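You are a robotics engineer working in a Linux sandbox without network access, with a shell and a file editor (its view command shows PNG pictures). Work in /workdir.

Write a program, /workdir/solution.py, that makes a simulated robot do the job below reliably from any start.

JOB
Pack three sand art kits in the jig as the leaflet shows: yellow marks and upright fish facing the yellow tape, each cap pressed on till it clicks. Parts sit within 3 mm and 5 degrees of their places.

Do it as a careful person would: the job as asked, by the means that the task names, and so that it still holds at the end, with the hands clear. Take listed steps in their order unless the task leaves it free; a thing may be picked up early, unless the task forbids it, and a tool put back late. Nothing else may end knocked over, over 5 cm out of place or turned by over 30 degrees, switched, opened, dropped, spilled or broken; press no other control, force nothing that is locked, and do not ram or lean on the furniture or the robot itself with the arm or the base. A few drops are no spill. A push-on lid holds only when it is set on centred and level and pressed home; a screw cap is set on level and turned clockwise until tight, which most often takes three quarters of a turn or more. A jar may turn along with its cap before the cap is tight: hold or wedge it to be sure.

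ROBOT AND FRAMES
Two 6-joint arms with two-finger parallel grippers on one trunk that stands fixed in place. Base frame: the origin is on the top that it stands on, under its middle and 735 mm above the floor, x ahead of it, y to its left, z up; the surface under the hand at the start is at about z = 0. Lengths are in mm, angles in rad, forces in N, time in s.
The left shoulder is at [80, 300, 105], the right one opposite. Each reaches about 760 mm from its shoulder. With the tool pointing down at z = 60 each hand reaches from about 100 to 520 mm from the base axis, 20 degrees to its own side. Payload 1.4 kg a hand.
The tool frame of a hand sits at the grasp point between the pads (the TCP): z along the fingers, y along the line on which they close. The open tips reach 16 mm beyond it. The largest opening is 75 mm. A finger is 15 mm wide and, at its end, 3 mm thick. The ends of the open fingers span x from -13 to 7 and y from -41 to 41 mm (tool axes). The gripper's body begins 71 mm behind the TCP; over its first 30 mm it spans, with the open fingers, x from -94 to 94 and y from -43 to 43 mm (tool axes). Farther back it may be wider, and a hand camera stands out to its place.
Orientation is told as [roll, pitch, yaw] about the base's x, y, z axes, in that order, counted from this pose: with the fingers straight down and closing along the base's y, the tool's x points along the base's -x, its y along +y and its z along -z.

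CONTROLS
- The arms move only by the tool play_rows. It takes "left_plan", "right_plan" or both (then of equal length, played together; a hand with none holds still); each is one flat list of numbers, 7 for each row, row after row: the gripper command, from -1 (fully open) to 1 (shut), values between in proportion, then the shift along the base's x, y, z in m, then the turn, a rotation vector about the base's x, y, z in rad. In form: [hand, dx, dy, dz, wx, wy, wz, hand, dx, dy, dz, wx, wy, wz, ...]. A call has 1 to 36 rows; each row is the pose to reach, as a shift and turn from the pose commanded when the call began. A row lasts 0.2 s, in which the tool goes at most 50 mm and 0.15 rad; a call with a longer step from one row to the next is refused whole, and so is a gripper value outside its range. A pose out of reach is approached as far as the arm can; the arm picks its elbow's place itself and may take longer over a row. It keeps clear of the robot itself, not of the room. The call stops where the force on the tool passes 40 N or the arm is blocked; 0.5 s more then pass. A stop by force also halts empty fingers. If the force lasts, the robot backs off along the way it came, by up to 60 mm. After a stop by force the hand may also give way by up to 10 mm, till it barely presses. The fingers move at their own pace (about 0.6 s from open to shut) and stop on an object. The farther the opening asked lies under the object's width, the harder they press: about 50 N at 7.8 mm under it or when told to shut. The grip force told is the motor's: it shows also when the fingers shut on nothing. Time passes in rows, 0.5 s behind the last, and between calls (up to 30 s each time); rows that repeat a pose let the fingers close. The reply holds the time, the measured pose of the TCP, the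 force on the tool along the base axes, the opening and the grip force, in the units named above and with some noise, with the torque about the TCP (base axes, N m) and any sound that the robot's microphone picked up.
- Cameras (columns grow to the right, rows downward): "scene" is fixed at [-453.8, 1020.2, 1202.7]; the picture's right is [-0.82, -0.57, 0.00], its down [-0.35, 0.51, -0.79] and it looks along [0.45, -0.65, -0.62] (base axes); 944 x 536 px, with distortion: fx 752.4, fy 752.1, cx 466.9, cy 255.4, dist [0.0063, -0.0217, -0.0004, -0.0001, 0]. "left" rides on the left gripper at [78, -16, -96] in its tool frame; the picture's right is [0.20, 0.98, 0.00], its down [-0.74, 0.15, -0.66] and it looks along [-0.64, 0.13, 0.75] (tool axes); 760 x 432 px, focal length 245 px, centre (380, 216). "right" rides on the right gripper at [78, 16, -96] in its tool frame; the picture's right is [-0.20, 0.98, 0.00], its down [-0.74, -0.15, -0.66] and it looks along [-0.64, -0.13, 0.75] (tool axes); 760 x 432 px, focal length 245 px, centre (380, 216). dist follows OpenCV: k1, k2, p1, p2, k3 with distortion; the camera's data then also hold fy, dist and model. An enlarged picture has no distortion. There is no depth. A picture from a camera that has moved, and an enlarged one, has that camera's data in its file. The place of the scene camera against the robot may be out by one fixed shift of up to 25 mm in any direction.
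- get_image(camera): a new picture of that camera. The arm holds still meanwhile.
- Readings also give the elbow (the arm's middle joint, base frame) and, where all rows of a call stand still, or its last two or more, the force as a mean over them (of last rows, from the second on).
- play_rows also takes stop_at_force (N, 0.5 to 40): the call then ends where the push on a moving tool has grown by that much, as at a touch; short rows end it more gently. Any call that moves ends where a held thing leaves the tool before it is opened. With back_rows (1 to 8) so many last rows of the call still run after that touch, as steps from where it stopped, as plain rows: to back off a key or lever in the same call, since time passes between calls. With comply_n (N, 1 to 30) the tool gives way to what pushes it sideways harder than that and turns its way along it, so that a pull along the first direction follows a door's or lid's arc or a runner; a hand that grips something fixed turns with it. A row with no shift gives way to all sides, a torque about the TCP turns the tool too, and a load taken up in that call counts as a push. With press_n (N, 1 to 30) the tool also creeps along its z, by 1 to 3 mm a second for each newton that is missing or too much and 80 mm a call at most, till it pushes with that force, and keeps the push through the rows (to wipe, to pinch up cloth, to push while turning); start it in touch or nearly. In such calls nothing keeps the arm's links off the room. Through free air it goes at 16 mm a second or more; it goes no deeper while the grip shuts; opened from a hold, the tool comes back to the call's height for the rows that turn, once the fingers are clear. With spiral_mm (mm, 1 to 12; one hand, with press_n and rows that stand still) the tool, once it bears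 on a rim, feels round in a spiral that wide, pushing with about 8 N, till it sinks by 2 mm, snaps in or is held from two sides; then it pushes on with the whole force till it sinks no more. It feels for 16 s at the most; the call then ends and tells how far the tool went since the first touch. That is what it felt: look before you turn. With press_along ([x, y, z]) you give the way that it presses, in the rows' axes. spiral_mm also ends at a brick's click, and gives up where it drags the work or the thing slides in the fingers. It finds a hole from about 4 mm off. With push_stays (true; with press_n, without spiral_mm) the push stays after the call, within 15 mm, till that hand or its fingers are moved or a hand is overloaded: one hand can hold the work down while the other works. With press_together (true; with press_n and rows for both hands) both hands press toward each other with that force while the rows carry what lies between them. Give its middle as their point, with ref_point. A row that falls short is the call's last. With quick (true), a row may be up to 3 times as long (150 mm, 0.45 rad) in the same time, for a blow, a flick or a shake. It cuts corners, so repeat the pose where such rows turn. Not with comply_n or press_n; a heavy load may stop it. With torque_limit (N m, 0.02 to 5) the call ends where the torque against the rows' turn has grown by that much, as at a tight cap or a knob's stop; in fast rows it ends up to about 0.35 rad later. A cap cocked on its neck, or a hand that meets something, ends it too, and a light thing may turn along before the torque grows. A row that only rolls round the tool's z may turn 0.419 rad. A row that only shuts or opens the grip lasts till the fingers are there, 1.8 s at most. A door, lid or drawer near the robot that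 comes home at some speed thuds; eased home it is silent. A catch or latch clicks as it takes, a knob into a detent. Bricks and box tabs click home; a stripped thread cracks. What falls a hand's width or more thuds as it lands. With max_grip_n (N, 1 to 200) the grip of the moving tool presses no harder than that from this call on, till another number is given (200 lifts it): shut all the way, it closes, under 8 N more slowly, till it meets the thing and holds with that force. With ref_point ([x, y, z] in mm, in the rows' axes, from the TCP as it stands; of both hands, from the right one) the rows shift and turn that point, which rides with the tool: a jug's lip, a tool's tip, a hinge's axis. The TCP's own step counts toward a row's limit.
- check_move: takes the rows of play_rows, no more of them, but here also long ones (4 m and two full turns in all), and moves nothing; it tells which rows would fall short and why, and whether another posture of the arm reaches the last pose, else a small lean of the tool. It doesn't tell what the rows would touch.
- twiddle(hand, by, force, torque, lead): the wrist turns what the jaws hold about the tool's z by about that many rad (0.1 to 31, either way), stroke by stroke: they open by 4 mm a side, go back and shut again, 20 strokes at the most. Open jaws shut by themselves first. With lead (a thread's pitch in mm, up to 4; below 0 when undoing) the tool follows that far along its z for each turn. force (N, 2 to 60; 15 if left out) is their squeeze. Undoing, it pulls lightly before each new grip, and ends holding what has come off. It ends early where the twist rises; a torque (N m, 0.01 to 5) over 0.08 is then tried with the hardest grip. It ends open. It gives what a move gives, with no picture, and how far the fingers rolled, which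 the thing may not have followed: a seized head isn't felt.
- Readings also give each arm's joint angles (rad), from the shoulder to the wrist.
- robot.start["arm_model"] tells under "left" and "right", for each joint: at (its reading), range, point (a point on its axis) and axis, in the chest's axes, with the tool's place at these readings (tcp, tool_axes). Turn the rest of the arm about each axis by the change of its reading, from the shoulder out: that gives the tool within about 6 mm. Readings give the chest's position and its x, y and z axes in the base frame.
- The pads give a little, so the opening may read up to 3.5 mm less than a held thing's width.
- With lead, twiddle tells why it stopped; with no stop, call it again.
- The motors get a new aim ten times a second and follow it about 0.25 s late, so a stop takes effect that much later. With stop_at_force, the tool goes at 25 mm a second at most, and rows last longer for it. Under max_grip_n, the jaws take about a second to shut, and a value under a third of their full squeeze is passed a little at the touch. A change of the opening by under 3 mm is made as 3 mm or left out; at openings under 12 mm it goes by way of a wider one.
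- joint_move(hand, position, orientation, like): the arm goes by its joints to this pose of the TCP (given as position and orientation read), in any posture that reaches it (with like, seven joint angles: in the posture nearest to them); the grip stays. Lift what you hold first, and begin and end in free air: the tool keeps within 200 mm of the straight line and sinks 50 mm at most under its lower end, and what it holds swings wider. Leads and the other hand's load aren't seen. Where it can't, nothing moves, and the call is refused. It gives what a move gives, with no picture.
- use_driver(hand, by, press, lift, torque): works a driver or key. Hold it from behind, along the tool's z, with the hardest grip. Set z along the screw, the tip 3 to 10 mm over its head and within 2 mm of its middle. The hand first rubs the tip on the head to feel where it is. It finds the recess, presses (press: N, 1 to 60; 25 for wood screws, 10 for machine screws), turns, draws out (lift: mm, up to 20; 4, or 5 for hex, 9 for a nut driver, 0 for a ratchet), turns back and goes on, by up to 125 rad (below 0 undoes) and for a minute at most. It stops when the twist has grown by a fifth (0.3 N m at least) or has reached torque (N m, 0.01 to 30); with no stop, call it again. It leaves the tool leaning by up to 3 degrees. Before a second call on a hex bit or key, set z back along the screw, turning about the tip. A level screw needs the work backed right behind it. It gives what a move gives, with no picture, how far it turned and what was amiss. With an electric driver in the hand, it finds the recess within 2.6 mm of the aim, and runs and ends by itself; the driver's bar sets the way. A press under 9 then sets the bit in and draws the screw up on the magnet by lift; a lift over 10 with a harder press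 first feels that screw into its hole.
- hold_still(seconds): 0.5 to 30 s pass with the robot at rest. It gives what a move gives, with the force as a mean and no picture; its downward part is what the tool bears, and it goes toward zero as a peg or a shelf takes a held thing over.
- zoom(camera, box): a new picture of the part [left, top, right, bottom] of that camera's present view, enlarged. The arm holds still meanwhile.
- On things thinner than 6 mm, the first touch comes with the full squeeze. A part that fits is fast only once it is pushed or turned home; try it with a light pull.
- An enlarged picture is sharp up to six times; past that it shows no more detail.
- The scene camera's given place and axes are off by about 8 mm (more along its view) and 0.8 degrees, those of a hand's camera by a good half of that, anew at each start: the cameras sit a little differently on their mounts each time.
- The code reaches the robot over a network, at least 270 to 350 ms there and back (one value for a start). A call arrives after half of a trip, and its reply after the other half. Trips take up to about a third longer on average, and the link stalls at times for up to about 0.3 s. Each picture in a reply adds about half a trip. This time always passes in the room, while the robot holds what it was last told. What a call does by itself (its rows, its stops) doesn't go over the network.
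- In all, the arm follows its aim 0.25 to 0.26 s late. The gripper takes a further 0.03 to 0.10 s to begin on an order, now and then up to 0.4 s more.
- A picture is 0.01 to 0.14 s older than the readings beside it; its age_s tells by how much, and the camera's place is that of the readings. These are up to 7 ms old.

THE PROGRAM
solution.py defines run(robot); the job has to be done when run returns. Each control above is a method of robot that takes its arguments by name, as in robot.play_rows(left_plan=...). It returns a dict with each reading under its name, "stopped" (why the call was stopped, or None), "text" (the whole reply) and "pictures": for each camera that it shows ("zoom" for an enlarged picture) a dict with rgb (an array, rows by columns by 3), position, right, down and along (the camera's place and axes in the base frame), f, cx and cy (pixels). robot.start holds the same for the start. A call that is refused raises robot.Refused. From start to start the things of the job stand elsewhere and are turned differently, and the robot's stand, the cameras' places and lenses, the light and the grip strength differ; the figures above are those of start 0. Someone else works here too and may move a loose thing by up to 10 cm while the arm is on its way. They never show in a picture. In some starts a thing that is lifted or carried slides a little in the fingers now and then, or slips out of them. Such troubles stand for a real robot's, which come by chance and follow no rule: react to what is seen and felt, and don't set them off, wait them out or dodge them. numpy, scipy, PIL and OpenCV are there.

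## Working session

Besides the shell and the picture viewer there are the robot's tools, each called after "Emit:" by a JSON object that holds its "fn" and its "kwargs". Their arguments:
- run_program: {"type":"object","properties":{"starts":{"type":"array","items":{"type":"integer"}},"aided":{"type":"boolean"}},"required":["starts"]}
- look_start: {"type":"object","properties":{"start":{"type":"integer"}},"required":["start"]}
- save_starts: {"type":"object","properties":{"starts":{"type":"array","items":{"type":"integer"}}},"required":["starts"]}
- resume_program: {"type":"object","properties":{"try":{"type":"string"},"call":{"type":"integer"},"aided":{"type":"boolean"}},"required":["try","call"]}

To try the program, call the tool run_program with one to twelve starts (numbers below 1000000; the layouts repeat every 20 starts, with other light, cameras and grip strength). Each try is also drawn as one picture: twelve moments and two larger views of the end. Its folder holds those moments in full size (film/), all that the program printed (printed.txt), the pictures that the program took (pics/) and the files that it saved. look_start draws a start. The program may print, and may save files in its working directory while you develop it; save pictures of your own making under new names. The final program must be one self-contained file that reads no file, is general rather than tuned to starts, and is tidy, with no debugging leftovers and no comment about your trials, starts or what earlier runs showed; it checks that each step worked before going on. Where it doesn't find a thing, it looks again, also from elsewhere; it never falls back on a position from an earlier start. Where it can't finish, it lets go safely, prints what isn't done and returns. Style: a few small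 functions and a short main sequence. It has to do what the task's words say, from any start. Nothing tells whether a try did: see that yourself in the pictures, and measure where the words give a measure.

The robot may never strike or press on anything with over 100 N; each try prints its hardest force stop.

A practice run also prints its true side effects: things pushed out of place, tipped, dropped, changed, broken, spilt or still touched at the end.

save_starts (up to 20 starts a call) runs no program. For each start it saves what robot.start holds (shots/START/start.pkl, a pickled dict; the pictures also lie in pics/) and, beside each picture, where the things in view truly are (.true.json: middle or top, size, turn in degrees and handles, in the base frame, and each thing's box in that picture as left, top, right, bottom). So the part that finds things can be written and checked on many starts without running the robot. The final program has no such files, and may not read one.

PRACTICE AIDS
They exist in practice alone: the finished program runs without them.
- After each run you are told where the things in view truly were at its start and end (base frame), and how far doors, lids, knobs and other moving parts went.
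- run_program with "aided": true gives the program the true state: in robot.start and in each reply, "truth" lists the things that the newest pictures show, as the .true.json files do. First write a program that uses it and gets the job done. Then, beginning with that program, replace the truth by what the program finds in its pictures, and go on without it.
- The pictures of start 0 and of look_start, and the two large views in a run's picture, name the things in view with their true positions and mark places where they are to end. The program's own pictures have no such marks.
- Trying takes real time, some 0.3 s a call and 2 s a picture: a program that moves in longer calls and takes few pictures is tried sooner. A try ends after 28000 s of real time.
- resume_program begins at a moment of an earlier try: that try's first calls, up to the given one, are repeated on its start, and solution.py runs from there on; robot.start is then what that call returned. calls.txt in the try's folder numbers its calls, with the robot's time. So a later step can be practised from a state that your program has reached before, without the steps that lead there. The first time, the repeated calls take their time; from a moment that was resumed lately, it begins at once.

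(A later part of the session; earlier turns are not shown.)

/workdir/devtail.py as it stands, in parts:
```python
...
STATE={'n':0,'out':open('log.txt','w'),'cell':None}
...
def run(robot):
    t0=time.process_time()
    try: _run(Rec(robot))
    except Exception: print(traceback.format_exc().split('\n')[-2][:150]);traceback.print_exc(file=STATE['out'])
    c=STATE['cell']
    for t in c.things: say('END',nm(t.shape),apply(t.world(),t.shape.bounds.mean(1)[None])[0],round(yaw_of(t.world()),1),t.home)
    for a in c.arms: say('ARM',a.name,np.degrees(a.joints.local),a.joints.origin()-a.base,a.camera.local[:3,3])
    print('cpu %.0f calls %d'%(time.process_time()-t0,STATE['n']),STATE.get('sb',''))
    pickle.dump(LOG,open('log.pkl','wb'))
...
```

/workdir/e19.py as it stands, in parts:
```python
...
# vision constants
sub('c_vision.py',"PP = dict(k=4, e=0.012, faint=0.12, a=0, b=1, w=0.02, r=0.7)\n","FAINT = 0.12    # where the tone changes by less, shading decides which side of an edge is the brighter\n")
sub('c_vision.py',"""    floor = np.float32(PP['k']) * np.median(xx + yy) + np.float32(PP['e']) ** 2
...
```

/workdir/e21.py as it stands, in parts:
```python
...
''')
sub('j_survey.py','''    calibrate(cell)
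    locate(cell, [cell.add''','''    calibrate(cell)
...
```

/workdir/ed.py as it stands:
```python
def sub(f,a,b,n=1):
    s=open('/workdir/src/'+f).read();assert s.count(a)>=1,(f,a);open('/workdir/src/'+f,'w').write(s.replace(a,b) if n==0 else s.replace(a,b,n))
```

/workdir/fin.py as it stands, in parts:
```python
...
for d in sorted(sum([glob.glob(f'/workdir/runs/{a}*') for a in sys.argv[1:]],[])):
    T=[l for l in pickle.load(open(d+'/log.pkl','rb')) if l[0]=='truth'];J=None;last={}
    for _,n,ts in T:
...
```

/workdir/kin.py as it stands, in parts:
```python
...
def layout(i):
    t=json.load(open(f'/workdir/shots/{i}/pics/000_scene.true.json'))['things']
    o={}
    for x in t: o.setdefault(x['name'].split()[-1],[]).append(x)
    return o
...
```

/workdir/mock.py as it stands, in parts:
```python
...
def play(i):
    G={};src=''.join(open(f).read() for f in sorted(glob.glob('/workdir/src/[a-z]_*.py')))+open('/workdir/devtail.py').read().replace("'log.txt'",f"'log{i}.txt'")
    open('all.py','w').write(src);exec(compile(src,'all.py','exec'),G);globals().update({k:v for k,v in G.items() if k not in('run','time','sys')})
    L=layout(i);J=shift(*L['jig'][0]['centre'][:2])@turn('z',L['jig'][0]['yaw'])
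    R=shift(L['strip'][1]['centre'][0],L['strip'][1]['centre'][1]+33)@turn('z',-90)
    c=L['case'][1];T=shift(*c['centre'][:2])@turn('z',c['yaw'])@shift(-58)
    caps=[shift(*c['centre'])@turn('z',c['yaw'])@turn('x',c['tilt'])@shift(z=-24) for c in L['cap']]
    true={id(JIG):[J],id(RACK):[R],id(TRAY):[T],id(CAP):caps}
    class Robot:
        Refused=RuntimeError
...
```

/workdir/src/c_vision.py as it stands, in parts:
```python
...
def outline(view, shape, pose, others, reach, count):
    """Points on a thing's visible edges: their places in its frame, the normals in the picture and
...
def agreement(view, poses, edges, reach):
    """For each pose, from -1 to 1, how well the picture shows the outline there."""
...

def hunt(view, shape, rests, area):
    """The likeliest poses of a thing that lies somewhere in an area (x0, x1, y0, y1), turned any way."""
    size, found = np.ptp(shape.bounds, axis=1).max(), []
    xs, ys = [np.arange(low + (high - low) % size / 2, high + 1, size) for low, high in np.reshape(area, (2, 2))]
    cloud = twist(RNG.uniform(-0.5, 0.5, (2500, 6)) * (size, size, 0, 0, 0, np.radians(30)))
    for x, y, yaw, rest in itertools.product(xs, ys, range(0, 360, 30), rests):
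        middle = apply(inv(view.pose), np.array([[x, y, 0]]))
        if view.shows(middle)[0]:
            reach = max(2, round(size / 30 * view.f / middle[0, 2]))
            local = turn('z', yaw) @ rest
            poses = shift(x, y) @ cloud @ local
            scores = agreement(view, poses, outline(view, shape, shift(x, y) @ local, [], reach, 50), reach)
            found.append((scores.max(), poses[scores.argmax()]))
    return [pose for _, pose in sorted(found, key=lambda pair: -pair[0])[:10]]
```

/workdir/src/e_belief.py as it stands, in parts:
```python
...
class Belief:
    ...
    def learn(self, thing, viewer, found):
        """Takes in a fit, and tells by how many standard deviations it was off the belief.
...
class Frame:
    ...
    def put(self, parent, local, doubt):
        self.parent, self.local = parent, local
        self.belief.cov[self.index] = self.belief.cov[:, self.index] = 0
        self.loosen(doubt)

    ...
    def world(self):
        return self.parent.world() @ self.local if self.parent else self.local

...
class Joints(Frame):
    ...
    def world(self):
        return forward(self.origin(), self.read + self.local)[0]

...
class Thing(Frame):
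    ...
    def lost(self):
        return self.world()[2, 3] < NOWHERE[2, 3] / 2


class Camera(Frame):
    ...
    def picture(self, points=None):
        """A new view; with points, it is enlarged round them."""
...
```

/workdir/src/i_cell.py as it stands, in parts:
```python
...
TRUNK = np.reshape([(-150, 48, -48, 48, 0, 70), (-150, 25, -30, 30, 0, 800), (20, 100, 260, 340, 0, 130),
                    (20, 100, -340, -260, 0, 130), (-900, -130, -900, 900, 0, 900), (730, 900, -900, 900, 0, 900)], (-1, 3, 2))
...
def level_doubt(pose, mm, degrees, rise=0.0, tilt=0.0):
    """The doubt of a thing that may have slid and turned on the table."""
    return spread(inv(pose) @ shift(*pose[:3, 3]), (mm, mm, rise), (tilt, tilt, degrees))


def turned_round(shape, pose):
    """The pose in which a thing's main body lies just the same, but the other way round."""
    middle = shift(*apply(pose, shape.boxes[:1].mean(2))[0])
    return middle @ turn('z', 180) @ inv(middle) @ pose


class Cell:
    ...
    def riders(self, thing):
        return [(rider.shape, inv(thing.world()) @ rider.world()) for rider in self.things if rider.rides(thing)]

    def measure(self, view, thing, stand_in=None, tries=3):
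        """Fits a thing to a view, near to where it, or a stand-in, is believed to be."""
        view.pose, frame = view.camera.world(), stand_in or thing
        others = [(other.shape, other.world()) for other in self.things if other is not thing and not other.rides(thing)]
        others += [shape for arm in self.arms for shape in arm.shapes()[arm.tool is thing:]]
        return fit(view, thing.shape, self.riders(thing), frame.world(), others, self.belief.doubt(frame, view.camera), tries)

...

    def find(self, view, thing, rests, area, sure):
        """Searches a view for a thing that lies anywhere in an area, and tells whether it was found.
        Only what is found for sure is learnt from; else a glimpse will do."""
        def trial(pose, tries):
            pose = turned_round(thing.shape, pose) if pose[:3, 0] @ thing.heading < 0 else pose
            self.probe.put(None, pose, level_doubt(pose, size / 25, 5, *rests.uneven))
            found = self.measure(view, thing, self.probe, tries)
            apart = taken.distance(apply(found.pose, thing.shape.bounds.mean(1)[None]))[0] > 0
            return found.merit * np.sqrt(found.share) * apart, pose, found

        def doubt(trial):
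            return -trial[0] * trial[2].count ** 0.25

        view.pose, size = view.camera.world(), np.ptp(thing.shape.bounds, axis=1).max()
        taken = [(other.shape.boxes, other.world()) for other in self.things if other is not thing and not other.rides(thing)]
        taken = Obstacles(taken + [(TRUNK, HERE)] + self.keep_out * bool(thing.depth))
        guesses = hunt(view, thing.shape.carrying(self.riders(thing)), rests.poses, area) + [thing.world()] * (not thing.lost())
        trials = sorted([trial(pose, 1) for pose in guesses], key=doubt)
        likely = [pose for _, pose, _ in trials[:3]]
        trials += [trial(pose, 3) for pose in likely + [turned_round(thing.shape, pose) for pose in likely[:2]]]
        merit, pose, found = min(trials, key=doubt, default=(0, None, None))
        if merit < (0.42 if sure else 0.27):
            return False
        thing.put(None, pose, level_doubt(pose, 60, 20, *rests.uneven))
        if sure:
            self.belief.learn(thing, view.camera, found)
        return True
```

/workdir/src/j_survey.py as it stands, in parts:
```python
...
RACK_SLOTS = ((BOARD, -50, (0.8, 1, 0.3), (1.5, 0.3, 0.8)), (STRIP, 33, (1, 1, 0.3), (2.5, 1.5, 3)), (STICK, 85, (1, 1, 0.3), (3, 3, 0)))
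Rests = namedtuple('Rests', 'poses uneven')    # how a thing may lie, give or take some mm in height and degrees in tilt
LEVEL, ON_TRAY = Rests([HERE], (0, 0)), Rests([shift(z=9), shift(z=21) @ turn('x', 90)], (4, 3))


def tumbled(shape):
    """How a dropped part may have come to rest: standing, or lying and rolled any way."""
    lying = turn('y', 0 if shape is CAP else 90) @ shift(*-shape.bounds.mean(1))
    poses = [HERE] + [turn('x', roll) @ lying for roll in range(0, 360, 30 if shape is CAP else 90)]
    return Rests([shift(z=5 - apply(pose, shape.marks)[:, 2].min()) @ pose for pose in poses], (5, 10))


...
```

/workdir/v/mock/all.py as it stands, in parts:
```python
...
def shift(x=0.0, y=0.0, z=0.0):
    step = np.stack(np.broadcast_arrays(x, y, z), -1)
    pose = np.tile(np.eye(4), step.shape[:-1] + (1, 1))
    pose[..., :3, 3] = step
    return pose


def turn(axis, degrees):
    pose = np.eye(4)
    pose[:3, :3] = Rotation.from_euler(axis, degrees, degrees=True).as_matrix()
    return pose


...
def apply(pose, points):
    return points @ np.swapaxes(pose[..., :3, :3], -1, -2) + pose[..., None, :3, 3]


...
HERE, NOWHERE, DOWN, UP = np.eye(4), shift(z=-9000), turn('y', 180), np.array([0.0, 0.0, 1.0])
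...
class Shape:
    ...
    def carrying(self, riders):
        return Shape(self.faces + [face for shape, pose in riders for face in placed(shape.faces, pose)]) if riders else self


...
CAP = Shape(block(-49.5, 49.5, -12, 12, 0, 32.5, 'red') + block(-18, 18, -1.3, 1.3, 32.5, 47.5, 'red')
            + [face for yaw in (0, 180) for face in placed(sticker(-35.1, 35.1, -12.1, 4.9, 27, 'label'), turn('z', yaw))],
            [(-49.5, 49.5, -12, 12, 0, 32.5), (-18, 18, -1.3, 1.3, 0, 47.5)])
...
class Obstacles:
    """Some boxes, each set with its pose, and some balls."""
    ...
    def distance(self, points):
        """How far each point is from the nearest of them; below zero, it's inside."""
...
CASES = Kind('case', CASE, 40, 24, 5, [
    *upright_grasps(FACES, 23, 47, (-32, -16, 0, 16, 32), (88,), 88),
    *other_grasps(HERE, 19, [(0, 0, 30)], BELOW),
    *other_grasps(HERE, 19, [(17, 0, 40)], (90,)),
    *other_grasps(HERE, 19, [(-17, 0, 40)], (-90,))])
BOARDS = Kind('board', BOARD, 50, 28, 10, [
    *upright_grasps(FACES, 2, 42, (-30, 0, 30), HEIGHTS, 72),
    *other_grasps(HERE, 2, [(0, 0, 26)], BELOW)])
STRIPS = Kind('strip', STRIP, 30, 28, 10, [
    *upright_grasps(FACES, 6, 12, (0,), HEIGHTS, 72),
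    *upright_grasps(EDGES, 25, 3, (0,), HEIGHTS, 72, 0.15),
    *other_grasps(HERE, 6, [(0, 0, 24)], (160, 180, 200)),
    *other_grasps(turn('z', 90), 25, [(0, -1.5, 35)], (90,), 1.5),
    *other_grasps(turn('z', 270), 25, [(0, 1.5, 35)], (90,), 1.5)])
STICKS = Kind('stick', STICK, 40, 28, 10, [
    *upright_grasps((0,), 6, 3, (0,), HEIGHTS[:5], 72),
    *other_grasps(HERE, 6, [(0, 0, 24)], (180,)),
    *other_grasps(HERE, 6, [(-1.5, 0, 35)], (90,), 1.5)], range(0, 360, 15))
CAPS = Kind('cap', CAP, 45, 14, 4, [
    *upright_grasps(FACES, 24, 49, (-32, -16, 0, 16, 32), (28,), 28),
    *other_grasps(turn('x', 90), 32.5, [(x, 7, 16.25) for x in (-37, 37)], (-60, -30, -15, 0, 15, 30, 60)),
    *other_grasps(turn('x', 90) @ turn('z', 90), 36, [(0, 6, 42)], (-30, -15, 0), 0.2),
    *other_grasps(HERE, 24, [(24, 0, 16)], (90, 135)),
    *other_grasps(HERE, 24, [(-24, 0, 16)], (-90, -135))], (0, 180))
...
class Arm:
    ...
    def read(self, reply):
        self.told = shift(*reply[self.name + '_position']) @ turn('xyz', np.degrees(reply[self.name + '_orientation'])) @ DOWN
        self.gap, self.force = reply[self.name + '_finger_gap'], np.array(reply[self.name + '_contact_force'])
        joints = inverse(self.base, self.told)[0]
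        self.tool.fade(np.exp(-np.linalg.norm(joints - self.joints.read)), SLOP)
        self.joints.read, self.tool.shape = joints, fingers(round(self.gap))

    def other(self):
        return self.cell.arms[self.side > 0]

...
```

Emit:
{"fn": "run_program", "kwargs": {"starts": [20,21,22,23,24,25,26,27,28,29,30,31], "aided": true}}

```text
start 20: the program ran to its end; ended at 1795 s after 882 calls; force stops 0; side effects: none; picture: runs/020_start20/film.png
truly, at the start (base frame, mm): packing jig middle [253.0, -101.0, 20.0], turned 89.0 degrees; clear kit case middle [215.0, 137.0, 65.0], turned -90.0 degrees; fish picture board middle [214.0, -375.0, 71.0], turned -90.0 degrees; carded sand strip middle [215.0, -458.0, 67.0], turned -90.0 degrees; long peeling stick middle [213.0, -509.0, 68.0], turned -90.0 degrees; clear kit case middle [295.0, 137.0, 65.0], turned -90.0 degrees; fish picture board middle [294.0, -375.0, 71.0], turned -90.0 degrees; carded sand strip middle [295.0, -458.0, 67.0], turned -90.0 degrees; long peeling stick middle [294.0, -512.0, 68.0], turned -90.0 degrees; clear kit case middle [375.0, 137.0, 65.0], turned -90.0 degrees; fish picture board middle [377.0, -375.0, 71.0], turned -90.0 degrees; carded sand strip middle [375.0, -458.0, 67.0], turned -90.0 degrees; long peeling stick middle [376.0, -508.0, 68.0], turned -90.0 degrees; red header cap middle [215.0, 255.0, 33.0], turned -90.0 degrees; red header cap middle [302.0, 293.0, 21.0], turned 113.0 degrees; red header cap middle [360.0, 296.0, 21.0], turned -93.0 degrees
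truly, at the end (base frame, mm): packing jig middle [314.0, -98.0, 20.0], turned 89.0 degrees; clear kit case middle [313.0, -209.0, 64.0], turned 89.0 degrees; fish picture board middle [310.0, 13.0, 73.0], turned 90.0 degrees; clear kit case middle [315.0, -98.0, 64.0], turned 89.0 degrees; fish picture board middle [308.0, -210.0, 73.0], turned 89.0 degrees; clear kit case middle [316.0, 12.0, 64.0], turned 89.0 degrees; fish picture board middle [310.0, -99.0, 73.0], turned 89.0 degrees; red header cap middle [316.0, 12.0, 128.0], turned -91.0 degrees; red header cap middle [313.0, -209.0, 128.0], turned -91.0 degrees; red header cap middle [315.0, -98.0, 128.0], turned 89.0 degrees
cpu 271 calls 882 ['#83 the place for a case is not where it was']

start 21: the program ran to its end; ended at 1705 s after 881 calls; force stops 0; side effects: none; picture: runs/020_start21/film.png
truly, at the start (base frame, mm): packing jig middle [263.0, 152.0, 20.0], turned 61.0 degrees; clear kit case middle [217.0, 395.0, 65.0], turned -91.0 degrees; fish picture board middle [214.0, -125.0, 71.0], turned -90.0 degrees; carded sand strip middle [215.0, -208.0, 67.0], turned -90.0 degrees; long peeling stick middle [213.0, -259.0, 68.0], turned -90.0 degrees; clear kit case middle [297.0, 394.0, 65.0], turned -91.0 degrees; fish picture board middle [294.0, -125.0, 71.0], turned -90.0 degrees; carded sand strip middle [295.0, -208.0, 67.0], turned -90.0 degrees; long peeling stick middle [294.0, -262.0, 68.0], turned -90.0 degrees; clear kit case middle [377.0, 393.0, 65.0], turned -91.0 degrees; fish picture board middle [377.0, -125.0, 71.0], turned -90.0 degrees; carded sand strip middle [375.0, -208.0, 67.0], turned -90.0 degrees; long peeling stick middle [373.0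, -258.0, 68.0], turned -90.0 degrees; red header cap middle [218.0, 513.0, 33.0], turned -91.0 degrees; red header cap middle [325.0, 524.0, 21.0], turned 99.0 degrees; red header cap middle [402.0, 542.0, 21.0], turned -144.0 degrees
truly, at the end (base frame, mm): packing jig middle [263.0, 152.0, 20.0], turned 61.0 degrees; clear kit case middle [210.0, 56.0, 64.0], turned 61.0 degrees; fish picture board middle [257.0, 154.0, 73.0], turned 61.0 degrees; clear kit case middle [263.0, 152.0, 64.0], turned 61.0 degrees; fish picture board middle [314.0, 252.0, 73.0], turned 61.0 degrees; clear kit case middle [317.0, 249.0, 64.0], turned 61.0 degrees; fish picture board middle [206.0, 59.0, 73.0], turned 61.0 degrees; red header cap middle [210.0, 56.0, 128.0], turned 61.0 degrees; red header cap middle [263.0, 152.0, 128.0], turned -119.0 degrees; red header cap middle [317.0, 249.0, 128.0], turned -119.0 degrees
cpu 263 calls 881

start 22: the program ran to its end; ended at 1372 s after 751 calls; force stops 0; side effects: none; picture: runs/020_start22/film.png
truly, at the start (base frame, mm): packing jig middle [288.0, 57.0, 20.0], turned -171.0 degrees; clear kit case middle [268.0, 395.0, 65.0], turned -94.0 degrees; fish picture board middle [264.0, -125.0, 71.0], turned -90.0 degrees; carded sand strip middle [265.0, -208.0, 67.0], turned -90.0 degrees; long peeling stick middle [263.0, -259.0, 68.0], turned -90.0 degrees; clear kit case middle [348.0, 391.0, 65.0], turned -94.0 degrees; fish picture board middle [344.0, -125.0, 71.0], turned -90.0 degrees; carded sand strip middle [345.0, -208.0, 67.0], turned -90.0 degrees; long peeling stick middle [344.0, -262.0, 68.0], turned -90.0 degrees; clear kit case middle [427.0, 385.0, 65.0], turned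 -94.0 degrees; fish picture board middle [427.0, -125.0, 71.0], turned -90.0 degrees; carded sand strip middle [425.0, -208.0, 67.0], turned -90.0 degrees; long peeling stick middle [426.0, -258.0, 68.0], turned -90.0 degrees; red header cap middle [275.0, 513.0, 33.0], turned -94.0 degrees; red header cap middle [354.0, 560.0, 21.0], turned -171.0 degrees; red header cap middle [435.0, 503.0, 33.0], turned -94.0 degrees
truly, at the end (base frame, mm): packing jig middle [288.0, 57.0, 20.0], turned -171.0 degrees; clear kit case middle [288.0, 57.0, 64.0], turned -171.0 degrees; fish picture board middle [180.0, 35.0, 73.0], turned -171.0 degrees; carded sand strip middle [203.0, 47.0, 69.0], turned -173.0 degrees; long peeling stick middle [152.0, 40.0, 70.0], turned 64.0 degrees; clear kit case middle [180.0, 41.0, 64.0], turned -171.0 degrees; fish picture board middle [290.0, 52.0, 73.0], turned -171.0 degrees; carded sand strip middle [418.0, 81.0, 69.0], turned -170.0 degrees; long peeling stick middle [261.0, 57.0, 70.0], turned -5.0 degrees; clear kit case middle [396.0, 74.0, 64.0], turned -171.0 degrees; fish picture board middle [398.0, 67.0, 73.0], turned -171.0 degrees; carded sand strip middle [310.0, 63.0, 69.0], turned -171.0 degrees; long peeling stick middle [369.0, 70.0, 70.0], turned -23.0 degrees; red header cap middle [288.0, 57.0, 128.0], turned -171.0 degrees; red header cap middle [180.0, 41.0, 128.0], turned 9.0 degrees; red header cap middle [396.0, 74.0, 128.0], turned -171.0 degrees
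cpu 243 calls 751

start 23: the program ran to its end; ended at 1631 s after 819 calls; force stops 0; side effects: none; picture: runs/020_start23/film.png
truly, at the start (base frame, mm): packing jig middle [249.0, -85.0, 20.0], turned 144.0 degrees; clear kit case middle [197.0, 137.0, 65.0], turned -91.0 degrees; fish picture board middle [214.0, -375.0, 71.0], turned -90.0 degrees; carded sand strip middle [215.0, -458.0, 67.0], turned -90.0 degrees; long peeling stick middle [213.0, -509.0, 68.0], turned -90.0 degrees; clear kit case middle [277.0, 135.0, 65.0], turned -91.0 degrees; fish picture board middle [294.0, -375.0, 71.0], turned -90.0 degrees; carded sand strip middle [295.0, -458.0, 67.0], turned -90.0 degrees; long peeling stick middle [294.0, -512.0, 68.0], turned -90.0 degrees; clear kit case middle [357.0, 134.0, 65.0], turned -91.0 degrees; fish picture board middle [376.0, -374.0, 71.0], turned -90.0 degrees; carded sand strip middle [375.0, -458.0, 67.0], turned -90.0 degrees; long peeling stick middle [376.0, -508.0, 68.0], turned -90.0 degrees; red header cap middle [220.0, 289.0, 21.0], turned 55.0 degrees; red header cap middle [279.0, 253.0, 33.0], turned -91.0 degrees; red header cap middle [373.0, 303.0, 21.0], turned -176.0 degrees
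truly, at the end (base frame, mm): packing jig middle [249.0, -85.0, 20.0], turned 144.0 degrees; clear kit case middle [249.0, -86.0, 64.0], turned 144.0 degrees; fish picture board middle [336.0, -155.0, 73.0], turned 144.0 degrees; carded sand strip middle [179.0, -29.0, 69.0], turned 144.0 degrees; long peeling stick middle [228.0, -65.0, 70.0], turned 144.0 degrees; clear kit case middle [339.0, -150.0, 64.0], turned 144.0 degrees; fish picture board middle [246.0, -91.0, 73.0], turned 143.0 degrees; carded sand strip middle [270.0, -96.0, 69.0], turned 144.0 degrees; long peeling stick middle [318.0, -130.0, 70.0], turned -51.0 degrees; clear kit case middle [160.0, -20.0, 64.0], turned 144.0 degrees; fish picture board middle [156.0, -23.0, 73.0], turned 144.0 degrees; carded sand strip middle [358.0, -161.0, 69.0], turned 140.0 degrees; long peeling stick middle [139.0, 0.0, 70.0], turned 128.0 degrees; red header cap middle [160.0, -20.0, 128.0], turned -36.0 degrees; red header cap middle [249.0, -86.0, 128.0], turned 144.0 degrees; red header cap middle [339.0, -150.0, 128.0], turned 144.0 degrees
cpu 252 calls 819

start 24: the program ran to its end; ended at 1528 s after 783 calls; force stops 0; side effects: none; picture: runs/020_start24/film.png
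truly, at the start (base frame, mm): packing jig middle [263.0, -84.0, 20.0], turned -32.0 degrees; clear kit case middle [215.0, 137.0, 65.0], turned -90.0 degrees; fish picture board middle [214.0, -375.0, 71.0], turned -90.0 degrees; carded sand strip middle [215.0, -458.0, 67.0], turned -90.0 degrees; long peeling stick middle [213.0, -509.0, 68.0], turned -90.0 degrees; clear kit case middle [295.0, 137.0, 65.0], turned -90.0 degrees; fish picture board middle [294.0, -375.0, 71.0], turned -90.0 degrees; carded sand strip middle [295.0, -458.0, 67.0], turned -90.0 degrees; long peeling stick middle [294.0, -512.0, 68.0], turned -90.0 degrees; clear kit case middle [375.0, 137.0, 65.0], turned -90.0 degrees; fish picture board middle [375.0, -376.0, 71.0], turned -90.0 degrees; carded sand strip middle [375.0, -458.0, 67.0], turned -90.0 degrees; long peeling stick middle [376.0, -508.0, 68.0], turned -90.0 degrees; red header cap middle [215.0, 255.0, 33.0], turned -90.0 degrees; red header cap middle [307.0, 295.0, 21.0], turned 118.0 degrees; red header cap middle [408.0, 254.0, 21.0], turned 38.0 degrees
truly, at the end (base frame, mm): packing jig middle [263.0, -84.0, 20.0], turned -32.0 degrees; clear kit case middle [170.0, -26.0, 64.0], turned -32.0 degrees; clear kit case middle [263.0, -84.0, 64.0], turned -32.0 degrees; clear kit case middle [357.0, -143.0, 64.0], turned -32.0 degrees; red header cap middle [170.0, -26.0, 128.0], turned -32.0 degrees; red header cap middle [357.0, -143.0, 128.0], turned 148.0 degrees; red header cap middle [264.0, -84.0, 129.0], turned -32.0 degrees
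cpu 250 calls 783

start 25: the program ran to its end; ended at 1467 s after 783 calls; force stops 0; side effects: none; picture: runs/020_start25/film.png
truly, at the start (base frame, mm): packing jig middle [275.0, 180.0, 20.0], turned -90.0 degrees; clear kit case middle [215.0, 437.0, 65.0], turned -90.0 degrees; fish picture board middle [214.0, -75.0, 71.0], turned -90.0 degrees; carded sand strip middle [215.0, -158.0, 67.0], turned -90.0 degrees; long peeling stick middle [213.0, -209.0, 68.0], turned -90.0 degrees; clear kit case middle [295.0, 437.0, 65.0], turned -90.0 degrees; fish picture board middle [294.0, -75.0, 71.0], turned -90.0 degrees; carded sand strip middle [295.0, -158.0, 67.0], turned -90.0 degrees; long peeling stick middle [294.0, -212.0, 68.0], turned -90.0 degrees; clear kit case middle [375.0, 437.0, 65.0], turned -90.0 degrees; fish picture board middle [377.0, -75.0, 71.0], turned -90.0 degrees; carded sand strip middle [375.0, -158.0, 67.0], turned -90.0 degrees; long peeling stick middle [376.0, -208.0, 68.0], turned -90.0 degrees; red header cap middle [215.0, 555.0, 33.0], turned -90.0 degrees; red header cap middle [312.0, 591.0, 21.0], turned -105.0 degrees; red header cap middle [390.0, 562.0, 21.0], turned -52.0 degrees
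truly, at the end (base frame, mm): packing jig middle [275.0, 180.0, 20.0], turned -90.0 degrees; clear kit case middle [275.0, 289.0, 64.0], turned -90.0 degrees; fish picture board middle [279.0, 180.0, 73.0], turned -90.0 degrees; carded sand strip middle [272.0, 313.0, 69.0], turned -90.0 degrees; long peeling stick middle [272.0, 263.0, 70.0], turned 33.0 degrees; clear kit case middle [275.0, 180.0, 64.0], turned -90.0 degrees; fish picture board middle [281.0, 288.0, 73.0], turned -90.0 degrees; carded sand strip middle [272.0, 203.0, 69.0], turned -90.0 degrees; long peeling stick middle [271.0, 153.0, 70.0], turned 14.0 degrees; clear kit case middle [275.0, 70.0, 64.0], turned -90.0 degrees; fish picture board middle [279.0, 72.0, 73.0], turned -90.0 degrees; carded sand strip middle [271.0, 91.0, 69.0], turned -90.0 degrees; long peeling stick middle [273.0, 43.0, 70.0], turned -14.0 degrees; red header cap middle [275.0, 180.0, 128.0], turned 90.0 degrees; red header cap middle [275.0, 70.0, 128.0], turned 90.0 degrees; red header cap middle [275.0, 289.0, 128.0], turned -90.0 degrees
cpu 248 calls 783

start 26: the program ran to its end; ended at 1621 s after 820 calls; force stops 0; side effects: none; picture: runs/020_start26/film.png
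truly, at the start (base frame, mm): packing jig middle [263.0, -85.0, 20.0], turned 168.0 degrees; clear kit case middle [215.0, 137.0, 65.0], turned -90.0 degrees; fish picture board middle [214.0, -375.0, 71.0], turned -90.0 degrees; carded sand strip middle [215.0, -458.0, 67.0], turned -90.0 degrees; long peeling stick middle [213.0, -509.0, 68.0], turned -90.0 degrees; clear kit case middle [295.0, 137.0, 65.0], turned -90.0 degrees; fish picture board middle [294.0, -375.0, 71.0], turned -90.0 degrees; carded sand strip middle [295.0, -458.0, 67.0], turned -90.0 degrees; long peeling stick middle [294.0, -512.0, 68.0], turned -90.0 degrees; clear kit case middle [375.0, 137.0, 65.0], turned -90.0 degrees; fish picture board middle [377.0, -375.0, 71.0], turned -90.0 degrees; carded sand strip middle [375.0, -458.0, 67.0], turned -90.0 degrees; long peeling stick middle [376.0, -508.0, 68.0], turned -90.0 degrees; red header cap middle [219.0, 241.0, 21.0], turned 8.0 degrees; red header cap middle [249.0, 300.0, 21.0], turned 6.0 degrees; red header cap middle [372.0, 290.0, 21.0], turned 61.0 degrees
truly, at the end (base frame, mm): packing jig middle [263.0, -85.0, 20.0], turned 168.0 degrees; clear kit case middle [156.0, -61.0, 64.0], turned 168.0 degrees; fish picture board middle [262.0, -89.0, 73.0], turned 168.0 degrees; carded sand strip middle [288.0, -87.0, 69.0], turned 168.0 degrees; long peeling stick middle [129.0, -53.0, 70.0], turned 20.0 degrees; clear kit case middle [371.0, -109.0, 64.0], turned 168.0 degrees; fish picture board middle [157.0, -66.0, 73.0], turned 168.0 degrees; carded sand strip middle [179.0, -63.0, 69.0], turned 168.0 degrees; clear kit case middle [264.0, -85.0, 64.0], turned 168.0 degrees; long peeling stick middle [237.0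, -76.0, 70.0], turned -51.0 degrees; red header cap middle [371.0, -109.0, 129.0], turned 167.0 degrees; red header cap middle [156.0, -61.0, 128.0], turned -12.0 degrees; red header cap middle [264.0, -85.0, 128.0], turned 168.0 degrees
cpu 235 calls 820

start 27: the simulator could not run this start; take another

start 28: the simulator could not run this start; take another

start 29: the program ran to its end; ended at 1539 s after 811 calls; force stops 0; side effects: none; picture: runs/020_start29/film.png
truly, at the start (base frame, mm): packing jig middle [207.0, 115.0, 20.0], turned 172.0 degrees; clear kit case middle [165.0, 487.0, 65.0], turned -90.0 degrees; fish picture board middle [164.0, -25.0, 71.0], turned -90.0 degrees; carded sand strip middle [165.0, -108.0, 67.0], turned -90.0 degrees; long peeling stick middle [163.0, -159.0, 68.0], turned -90.0 degrees; clear kit case middle [245.0, 487.0, 65.0], turned -90.0 degrees; fish picture board middle [244.0, -25.0, 71.0], turned -90.0 degrees; carded sand strip middle [245.0, -108.0, 67.0], turned -90.0 degrees; long peeling stick middle [244.0, -162.0, 68.0], turned -90.0 degrees; clear kit case middle [325.0, 487.0, 65.0], turned -90.0 degrees; fish picture board middle [327.0, -25.0, 71.0], turned -90.0 degrees; carded sand strip middle [325.0, -108.0, 67.0], turned -90.0 degrees; long peeling stick middle [326.0, -158.0, 68.0], turned -90.0 degrees; red header cap middle [171.0, 647.0, 21.0], turned -131.0 degrees; red header cap middle [245.0, 605.0, 33.0], turned -90.0 degrees; red header cap middle [325.0, 605.0, 33.0], turned -90.0 degrees
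truly, at the end (base frame, mm): packing jig middle [207.0, 115.0, 20.0], turned 172.0 degrees; clear kit case middle [317.0, 100.0, 64.0], turned 172.0 degrees; fish picture board middle [97.0, 126.0, 73.0], turned 172.0 degrees; clear kit case middle [207.0, 115.0, 64.0], turned 172.0 degrees; fish picture board middle [206.0, 108.0, 73.0], turned 172.0 degrees; clear kit case middle [99.0, 130.0, 64.0], turned 172.0 degrees; fish picture board middle [315.0, 95.0, 73.0], turned 172.0 degrees; red header cap middle [99.0, 130.0, 128.0], turned -8.0 degrees; red header cap middle [317.0, 100.0, 128.0], turned 172.0 degrees; red header cap middle [207.0, 115.0, 128.0], turned 172.0 degrees
cpu 249 calls 811

start 30: the simulator could not run this start; take another

start 31: the program ran to its end; ended at 1555 s after 811 calls; force stops 0; side effects: none; picture: runs/020_start31/film.png
truly, at the start (base frame, mm): packing jig middle [252.0, -81.0, 20.0], turned 9.0 degrees; clear kit case middle [215.0, 137.0, 65.0], turned -90.0 degrees; fish picture board middle [214.0, -375.0, 71.0], turned -90.0 degrees; carded sand strip middle [215.0, -458.0, 67.0], turned -90.0 degrees; long peeling stick middle [213.0, -509.0, 68.0], turned -90.0 degrees; clear kit case middle [295.0, 137.0, 65.0], turned -90.0 degrees; fish picture board middle [294.0, -375.0, 71.0], turned -90.0 degrees; carded sand strip middle [295.0, -458.0, 67.0], turned -90.0 degrees; long peeling stick middle [294.0, -512.0, 68.0], turned -90.0 degrees; clear kit case middle [375.0, 137.0, 65.0], turned -90.0 degrees; fish picture board middle [377.0, -375.0, 71.0], turned -90.0 degrees; carded sand strip middle [375.0, -458.0, 67.0], turned -90.0 degrees; long peeling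 stick middle [376.0, -508.0, 68.0], turned -90.0 degrees; red header cap middle [215.0, 255.0, 33.0], turned -90.0 degrees; red header cap middle [295.0, 255.0, 33.0], turned -90.0 degrees; red header cap middle [369.0, 303.0, 21.0], turned -13.0 degrees
truly, at the end (base frame, mm): packing jig middle [252.0, -81.0, 20.0], turned 9.0 degrees; clear kit case middle [361.0, -63.0, 64.0], turned 9.0 degrees; fish picture board middle [144.0, -93.0, 73.0], turned 10.0 degrees; clear kit case middle [252.0, -81.0, 64.0], turned 10.0 degrees; fish picture board middle [359.0, -59.0, 73.0], turned 9.0 degrees; clear kit case middle [144.0, -99.0, 64.0], turned 10.0 degrees; fish picture board middle [250.0, -76.0, 73.0], turned 10.0 degrees; red header cap middle [252.0, -81.0, 128.0], turned -171.0 degrees; red header cap middle [361.0, -63.0, 128.0], turned -171.0 degrees; red header cap middle [144.0, -99.0, 128.0], turned -170.0 degrees
cpu 258 calls 811
```

```bash
cd /workdir && export OMP_NUM_THREADS=1 OPENBLAS_NUM_THREADS=1 && ls -d runs/020*; for d in runs/020_*; do [ -f $d/log.pkl ] || echo "no log $d"; done; sed -i "s/^    T=\[l for l in pickle/    if not glob.glob(d+'\/log.pkl'): continue\n    T=[l for l in pickle/" fin.py; python fin.py 020; for d in runs/020_*; do [ -f $d/log.txt ] && echo ${d:9} pokes $(grep -c poke $d/log.txt) press $(grep -c ">> press" $d/log.txt) hand $(grep -c ">> hand_over" $d/log.txt) loc $(grep -c ">> locate" $d/log.txt); done; free -m; df -h /workdir | tail -1
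```

```text
runs/020_start20
runs/020_start21
runs/020_start22
runs/020_start23
runs/020_start24
runs/020_start25
runs/020_start26
runs/020_start27
runs/020_start28
runs/020_start29
runs/020_start30
runs/020_start31
no log runs/020_start27
no log runs/020_start28
no log runs/020_start30
020_start20 15 worst mm 2.7 deg 1 []
020_start21 15 worst mm 2.4 deg 0 []
020_start22 15 worst mm 2.5 deg 2 []
020_start23 15 worst mm 1.7 deg 4 []
020_start24 15 worst mm 2.4 deg 1 []
020_start25 15 worst mm 2.0 deg 0 []
020_start26 15 worst mm 2.9 deg 2 []
020_start29 15 worst mm 1.5 deg 1 []
020_start31 15 worst mm 3.0 deg 3 [(('strip', -1), array([  3.,   3.,   0., 811.]))]
start20 pokes 15 press 3 hand 6 loc 2
start21 pokes 15 press 3 hand 7 loc 2
start22 pokes 15 press 3 hand 1 loc 2
start23 pokes 15 press 3 hand 4 loc 2
start24 pokes 15 press 3 hand 2 loc 2
start25 pokes 15 press 3 hand 3 loc 2
start26 pokes 15 press 3 hand 4 loc 2
start27 pokes 14 press 1 hand 0 loc 2
start28 pokes 13 press 1 hand 1 loc 2
start29 pokes 15 press 3 hand 4 loc 2
start30 pokes 12 press 0 hand 0 loc 3
start31 pokes 18 press 3 hand 3 loc 2
               total        used        free      shared  buff/cache   available
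Mem:            3984         403        3556          13         263        3581
Swap:              0           0           0
/dev/vda        252G  6.9G   75G   9% /
```

```bash
cd /workdir && for s in 27 28 30; do echo == $s; ls runs/020_start$s | tr '\n' ' '; ls -la --time-style=full-iso runs/020_start$s/log.txt | cut -c30-80; tail -4 runs/020_start$s/log.txt | cut -c1-170; grep "^!!" runs/020_start$s/log.txt; cat runs/020_start$s/printed.txt 2>/dev/null | tail -3; done; ls -la --time-style=full-iso runs/020_*/log.txt | cut -c35-120
```

```text
== 27
log.txt pics printed.txt solution.py 81 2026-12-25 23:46:57.189755424 +0000 runs/020_sta
#646 t=1155 right rows=3 d=[-0.05  0.63  8.77] p=[280.  249.2  59.6] f=[ 2.   4.4 -0.7] gap=23.8  
#647 t=1156 right rows=3 d=[-0.29  0.16  9.72] p=[279.4 248.5  66.1] f=[ 3.2  4.7 -0.4] gap=23.8  
#648 t=1160 right rows=3 d=[ 0.35  0.89 10.2 ] p=[280.2 250.1  81.7] f=[-1.4 -3.9 -1.5] gap=23.8  
#649 t=1164 right rows=1 d=[-0.33 -0.63 11.53] p=[280.1 249.8  96.9] f=[-1.3 -1.8 -1. ] gap=23.8  
== 28
log.txt pics printed.txt solution.py 12 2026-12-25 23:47:07.829755873 +0000 runs/020_sta
#641 t=1195 left rows=18 d=[ -56.28 -124.23   71.46] p=[191.5  66.3 164.8] f=[-0.5 -1.   0.8] gap=31.5  
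#642 t=1199 right rows=13 d=[  -0.39  164.98 -239.22] p=[ 366.6 -143.2  395.8] f=[ 2.  -0.9  2.4] gap=34.3  
#643 t=1205 right rows=13 d=[-112.31   68.16 -114.06] p=[254.8 -73.4 282.1] f=[ 0.9 -0.1  1.8] gap=34.3  
#644 get_image {'camera': 'right'}
== 30
log.txt pics printed.txt solution.py 3 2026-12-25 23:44:51.689750131 +0000 runs/020_star
#575 zoom {'camera': 'left', 'box': [98, 0, 681, 331]}
    find left CAP False [(0.79, 1615), (0.79, 1614), (0.48, 1619), (0.43, 1618)] [379.   144.46   5.84] 90.5 [0. 0. 1.]
>> locate    
#576 zoom {'camera': 'scene', 'box': [0, 107, 755, 536]}
26-12-26 00:06:51.001805777 +0000 runs/020_start20/log.txt
26-12-26 00:05:57.333803514 +0000 runs/020_start21/log.txt
26-12-26 00:02:55.885795860 +0000 runs/020_start22/log.txt
26-12-26 00:04:55.189800892 +0000 runs/020_start23/log.txt
26-12-26 00:04:21.133799456 +0000 runs/020_start24/log.txt
26-12-26 00:03:53.113798274 +0000 runs/020_start25/log.txt
26-12-26 00:04:52.253800769 +0000 runs/020_start26/log.txt
26-12-25 23:46:57.189755424 +0000 runs/020_start27/log.txt
26-12-25 23:47:07.829755873 +0000 runs/020_start28/log.txt
26-12-26 00:04:33.945799996 +0000 runs/020_start29/log.txt
26-12-25 23:44:51.689750131 +0000 runs/020_start30/log.txt
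26-12-26 00:05:03.966667082 +0000 runs/020_start31/log.txt
```

```bash
cd /workdir && dmesg 2>/dev/null | grep -i "killed\|oom" | tail -5; grep -n "find.*CAP\|>> take_stock\|>> locate\|find.*TRAY" runs/020_start30/log.txt | cut -c1-170; python - <<'EOF'
import sys;sys.path.insert(0,'/workdir')
from kin import layout
L=layout(10);print([(c['centre'],c['yaw'],c['tilt']) for c in L['cap']],[c['centre'] for c in L['case']])
EOF
ls runs/020_start30/pics | tail -4
```

```text
4:>> locate    
8:    find scene TRAY False [(0.15, 35), (0.14, 46), (0.14, 44), (0.13, 45)] [    0.     0. -9000.] 0.0 [0. 0. 1.]
21:    find left TRAY True [(0.54, 106), (0.54, 97), (0.52, 107), (0.51, 96)] [303.27 199.94   0.  ] -86.7 [0. 0. 1.]
28:    find left TRAY True [(0.7, 132), (0.7, 131), (0.7, 120), (0.69, 130)] [289.97 196.07   0.  ] -88.4 [0. 0. 1.]
79:>> locate    
81:    find scene CAP True [(0.92, 216), (0.92, 206), (0.91, 219), (0.91, 218)] [379.09 249.9    9.  ] 90.1 [0. 0. 1.]
82:    find scene CAP True [(0.83, 234), (0.83, 233), (0.83, 232), (0.83, 231)] [302.66 244.44   9.  ] -105.2 [0. 0. 1.]
83:    find scene CAP True [(0.84, 243), (0.83, 250), (0.83, 248), (0.83, 247)] [383.09 246.9    9.  ] -74.2 [0. 0. 1.]
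90:    find left CAP True [(0.87, 273), (0.87, 272), (0.87, 271), (0.87, 269)] [284.79 255.09   7.85] -90.2 [0.   0.01 1.  ]
96:    find left CAP True [(0.89, 292), (0.89, 286), (0.88, 296), (0.88, 283)] [356.87 261.42   6.12] -90.1 [-0.01 -0.03  1.  ]
104:    find left CAP False [(0.73, 321), (0.73, 320), (0.73, 317), (0.73, 316)] [383.09 246.9    9.  ] -74.2 [0. 0. 1.]
110:    find left CAP False [(0.82, 330), (0.81, 331), (0.52, 335), (0.51, 337)] [    0.     0. -9000.] 0.0 [0. 0. 1.]
117:    find left CAP True [(0.84, 363), (0.84, 352), (0.83, 366), (0.83, 364)] [317.67 143.44   9.  ] -87.0 [0. 0. 1.]
123:    find left CAP True [(0.81, 373), (0.8, 374), (0.79, 382), (0.79, 381)] [383.38 141.14   5.95] 90.0 [0. 0. 1.]
979:>> take_stock  cap
1004:    find left TRAY True [(0.73, 1561), (0.73, 1559), (0.73, 1558), (0.73, 1556)] [280.59 196.26   0.  ] -89.6 [0. 0. 1.]
1011:    find left CAP True [(0.95, 1580), (0.95, 1577), (0.95, 1572), (0.94, 1584)] [276.92 258.64   9.34] -89.5 [-0.01 -0.01  1.  ]
1016:    find left CAP True [(0.92, 1604), (0.92, 1603), (0.92, 1601), (0.92, 1599)] [353.96 257.89   8.27] 90.2 [-0.01  0.01  1.  ]
1022:    find left CAP False [(0.79, 1615), (0.79, 1614), (0.48, 1619), (0.43, 1618)] [379.   144.46   5.84] 90.5 [0. 0. 1.]
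1023:>> locate    
[([215.0, 255.0, 33.0], -90.0, 0), ([295.0, 255.0, 33.0], -90.0, 0), ([375.0, 255.0, 33.0], -90.0, 0)] [[215.0, 137.0, 65.0], [295.0, 137.0, 65.0], [375.0, 137.0, 65.0]]
624_zoom.json
624_zoom.png
625_zoom.json
625_zoom.png
```

```bash
cd /workdir && sed -n 104,124p runs/020_start30/log.txt | cut -c1-150; grep -h "find \(left\|right\) CAP True" runs/019*/log.txt runs/020*/log.txt | sed 's/.*True \[(\([0-9.]*\),.*/\1/' | sort | uniq -c | head -20;  grep -c "find \(left\|right\) CAP False" runs/019*/log.txt runs/020*/log.txt | grep -v ":0"; grep -c "find scene CAP False" runs/019*/log.txt runs/020*/log.txt | grep -v ":0"
```

```text
    find left CAP False [(0.73, 321), (0.73, 320), (0.73, 317), (0.73, 316)] [383.09 246.9    9.  ] -74.2 [0. 0. 1.]
#54 t=228 left rows=3 d=[-33.02  95.48 -23.16] p=[245.1 195.  230. ] f=[-1.8 -0.6  2.1] gap=75.0  
#55 get_image {'camera': 'left'}
    fit[325] JIG merit 0.85 n 300 sh 0.74 step [-0.83  2.29 -2.25  0.23  0.37  0.19] sd [2.15 3.17 2.75 0.5  0.44 0.47]
    fit[326] TRAY merit 0.71 n 300 sh 0.98 step [-0.84  0.31  0.83 -0.05  0.08  0.05] sd [1.16 1.44 1.29 0.42 0.18 0.3 ]
    fit[327] fingers merit 0.84 n 171 sh 0.57 step [-0.    0.01 -0.01 -0.02 -0.    0.02] sd [0.14 0.13 0.23 0.12 0.14 0.21]
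    find left CAP False [(0.82, 330), (0.81, 331), (0.52, 335), (0.51, 337)] [    0.     0. -9000.] 0.0 [0. 0. 1.]
#56 t=240 left rows=21 d=[-31.4   37.91 -44.76] p=[214.  233.7 183.6] f=[ 0.2  0.  -0.4] gap=75.0  
#57 t=245 left rows=21 d=[  3.52 -27.68   7.85] p=[216.2 205.8 191.3] f=[ 0.5 -0.4  1.1] gap=75.0  
#58 t=250 left rows=20 d=[71.58 20.38 23.93] p=[287.8 225.9 216.3] f=[-0.2  0.5  0.8] gap=75.0  
#59 get_image {'camera': 'left'}
    fit[350] TRAY merit 0.71 n 300 sh 0.96 step [-3.77 -3.38 -2.22 -0.26  0.49 -0.06] sd [3.28 2.85 1.78 0.61 0.59 0.57]
    fit[351] fingers merit 0.75 n 172 sh 0.57 step [ 0.01  0.01 -0.04 -0.01 -0.01  0.01] sd [0.14 0.13 0.22 0.12 0.13 0.2 ]
    find left CAP True [(0.84, 363), (0.84, 352), (0.83, 366), (0.83, 364)] [317.67 143.44   9.  ] -87.0 [0. 0. 1.]
#60 t=257 left rows=3 d=[ 84.52 -11.57   5.02] p=[372.6 215.7 220.1] f=[-1.6  0.3 -1.7] gap=75.0  
#61 get_image {'camera': 'left'}
    fit[370] TRAY merit 0.75 n 300 sh 0.96 step [-0.29 -0.34 -1.44  0.14 -0.07 -0.15] sd [2.13 2.08 1.47 0.53 0.5  0.48]
    fit[371] fingers merit 0.73 n 174 sh 0.57 step [ 0.01  0.02 -0.   -0.01 -0.    0.02] sd [0.13 0.12 0.21 0.12 0.13 0.19]
#62 zoom {'camera': 'left', 'box': [151, 0, 759, 346]}
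    find left CAP True [(0.81, 373), (0.8, 374), (0.79, 382), (0.79, 381)] [383.38 141.14   5.95] 90.0 [0. 0. 1.]
>> take  left case CASE[362. 138.  11.] 31 
      1 0.65
      1 0.78
      5 0.81
      1 0.83
      1 0.84
      2 0.85
      3 0.87
      1 0.88
      4 0.89
      3 0.9
      5 0.91
     13 0.92
      8 0.93
     15 0.94
     20 0.95
      9 0.96
     12 0.97
     20 0.98
runs/019_start15/log.txt:1
runs/020_start29/log.txt:1
runs/020_start30/log.txt:3
runs/019_start17/log.txt:2
runs/020_start24/log.txt:2
runs/020_start25/log.txt:1
```

```bash
cd /workdir && export OMP_NUM_THREADS=1 OPENBLAS_NUM_THREADS=1 && cat > e22.py <<'EOF'
from ed import sub
sub('c_vision.py','''def hunt(view, shape, rests, area):
    """The likeliest poses of a thing that lies somewhere in an area (x0, x1, y0, y1), turned any way."""''',
'''def hunt(view, shape, rests, area, vacant):
    """The likeliest poses of a thing that lies at some vacant place in an area (x0, x1, y0, y1), turned any way."""''')
sub('c_vision.py','''            scores = agreement(view, poses, outline(view, shape, shift(x, y) @ local, [], reach, 50), reach)
''','''            scores = agreement(view, poses, outline(view, shape, shift(x, y) @ local, [], reach, 50), reach) * vacant(poses)
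''')
s=open('/workdir/src/i_cell.py').read()
a=s.index('    def find(')
s=s[:a]+'''    def find(self, view, thing, rests, area, sure):
        """Searches a view for a thing that lies anywhere in an area, and tells whether it was found.
        Only what is found for sure is learnt from; else a glimpse will do."""
        def vacant(poses):
            return taken.distance(apply(poses, thing.shape.bounds.mean(1)[None]))[..., 0] > thing.shape.bounds[1, 1] / 3

        def trial(pose, tries):
            pose = turned_round(thing.shape, pose) if pose[:3, 0] @ thing.heading < 0 else pose
            self.probe.put(None, pose, level_doubt(pose, np.ptp(thing.shape.bounds, axis=1).max() / 25, 5, *rests.uneven))
            found = self.measure(view, thing, self.probe, tries)
            return found.merit * np.sqrt(found.share) * vacant(found.pose), pose, found

        def evidence(trial):
            return trial[0] * trial[2].count ** 0.25

        view.pose = view.camera.world()
        others = [other for other in self.things if other is not thing and (thing.depth or not other.depth)]
        taken = Obstacles([(other.shape.boxes, other.world()) for other in others] + [(TRUNK, HERE)] + self.keep_out * bool(thing.depth))
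        guesses = hunt(view, thing.shape.carrying(self.riders(thing)), rests.poses, area, vacant) + [thing.world()] * (not thing.lost())
        trials = sorted([trial(pose, 1) for pose in guesses], key=evidence)
        likely = [pose for _, pose, _ in trials[-3:]]
        trials += [trial(pose, 3) for pose in likely + [turned_round(thing.shape, pose) for pose in likely[-2:]]]
        merit, pose, found = max(trials, key=evidence, default=(0, None, None))
        if merit < rests.merit * (1 if sure else 0.65):
            return False
        thing.put(None, pose, level_doubt(pose, 60, 20, *rests.uneven))
        if sure:
            self.belief.learn(thing, view.camera, found)
        return True
'''
open('/workdir/src/i_cell.py','w').write(s)
sub('j_survey.py','''Rests = namedtuple('Rests', 'poses uneven')    # how a thing may lie, give or take some mm in height and degrees in tilt
LEVEL, ON_TRAY = Rests([HERE], (0, 0)), Rests([shift(z=9), shift(z=21) @ turn('x', 90)], (4, 3))
''','''
# How a thing may lie, give or take some mm in height and degrees in tilt, and how well it must then fit a picture.
Rests = namedtuple('Rests', 'poses uneven merit')
LEVEL, ON_TRAY = Rests([HERE], (0, 0), 0.42), Rests([shift(z=9), shift(z=21) @ turn('x', 90)], (4, 3), 0.6)
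''')
sub('j_survey.py',"for pose in poses], (5, 10))","for pose in poses], (5, 10), 0.6 if shape is CAP else 0.5)")
s=open('/workdir/devtail.py').read()
s=s.replace("print('cpu %.0f calls %d'%(time.process_time()-t0,STATE['n'])","import resource;print('cpu %.0f rss %d'%(time.process_time()-t0,resource.getrusage(0).ru_maxrss/1024)")
open('/workdir/devtail.py','w').write(s)
EOF
python e22.py && ./build.sh && (python mock.py 10 > v/m1.txt 2>&1 ; cat v/m1.txt | cut -c1-200); cat > mem.py <<'EOF'
import resource,tracemalloc
def r(t): print(t,resource.getrusage(0).ru_maxrss//1024)
import numpy,cv2,scipy.optimize,scipy.spatial.transform;r('imports')
from dev import *;r('module')
for k in (CASES,BOARDS,STRIPS,STICKS,CAPS): k.shares;r(k.name+str(len(k.pose)))
EOF
python mem.py
```

```text
1684 solution.py
10: cpu 28 rss 154 
   t=1010 pics 244 handovers 2 setbacks [] done 15
imports 89
module 115
case138 115
board340 115
strip322 115
stick69 115
cap170 115
```

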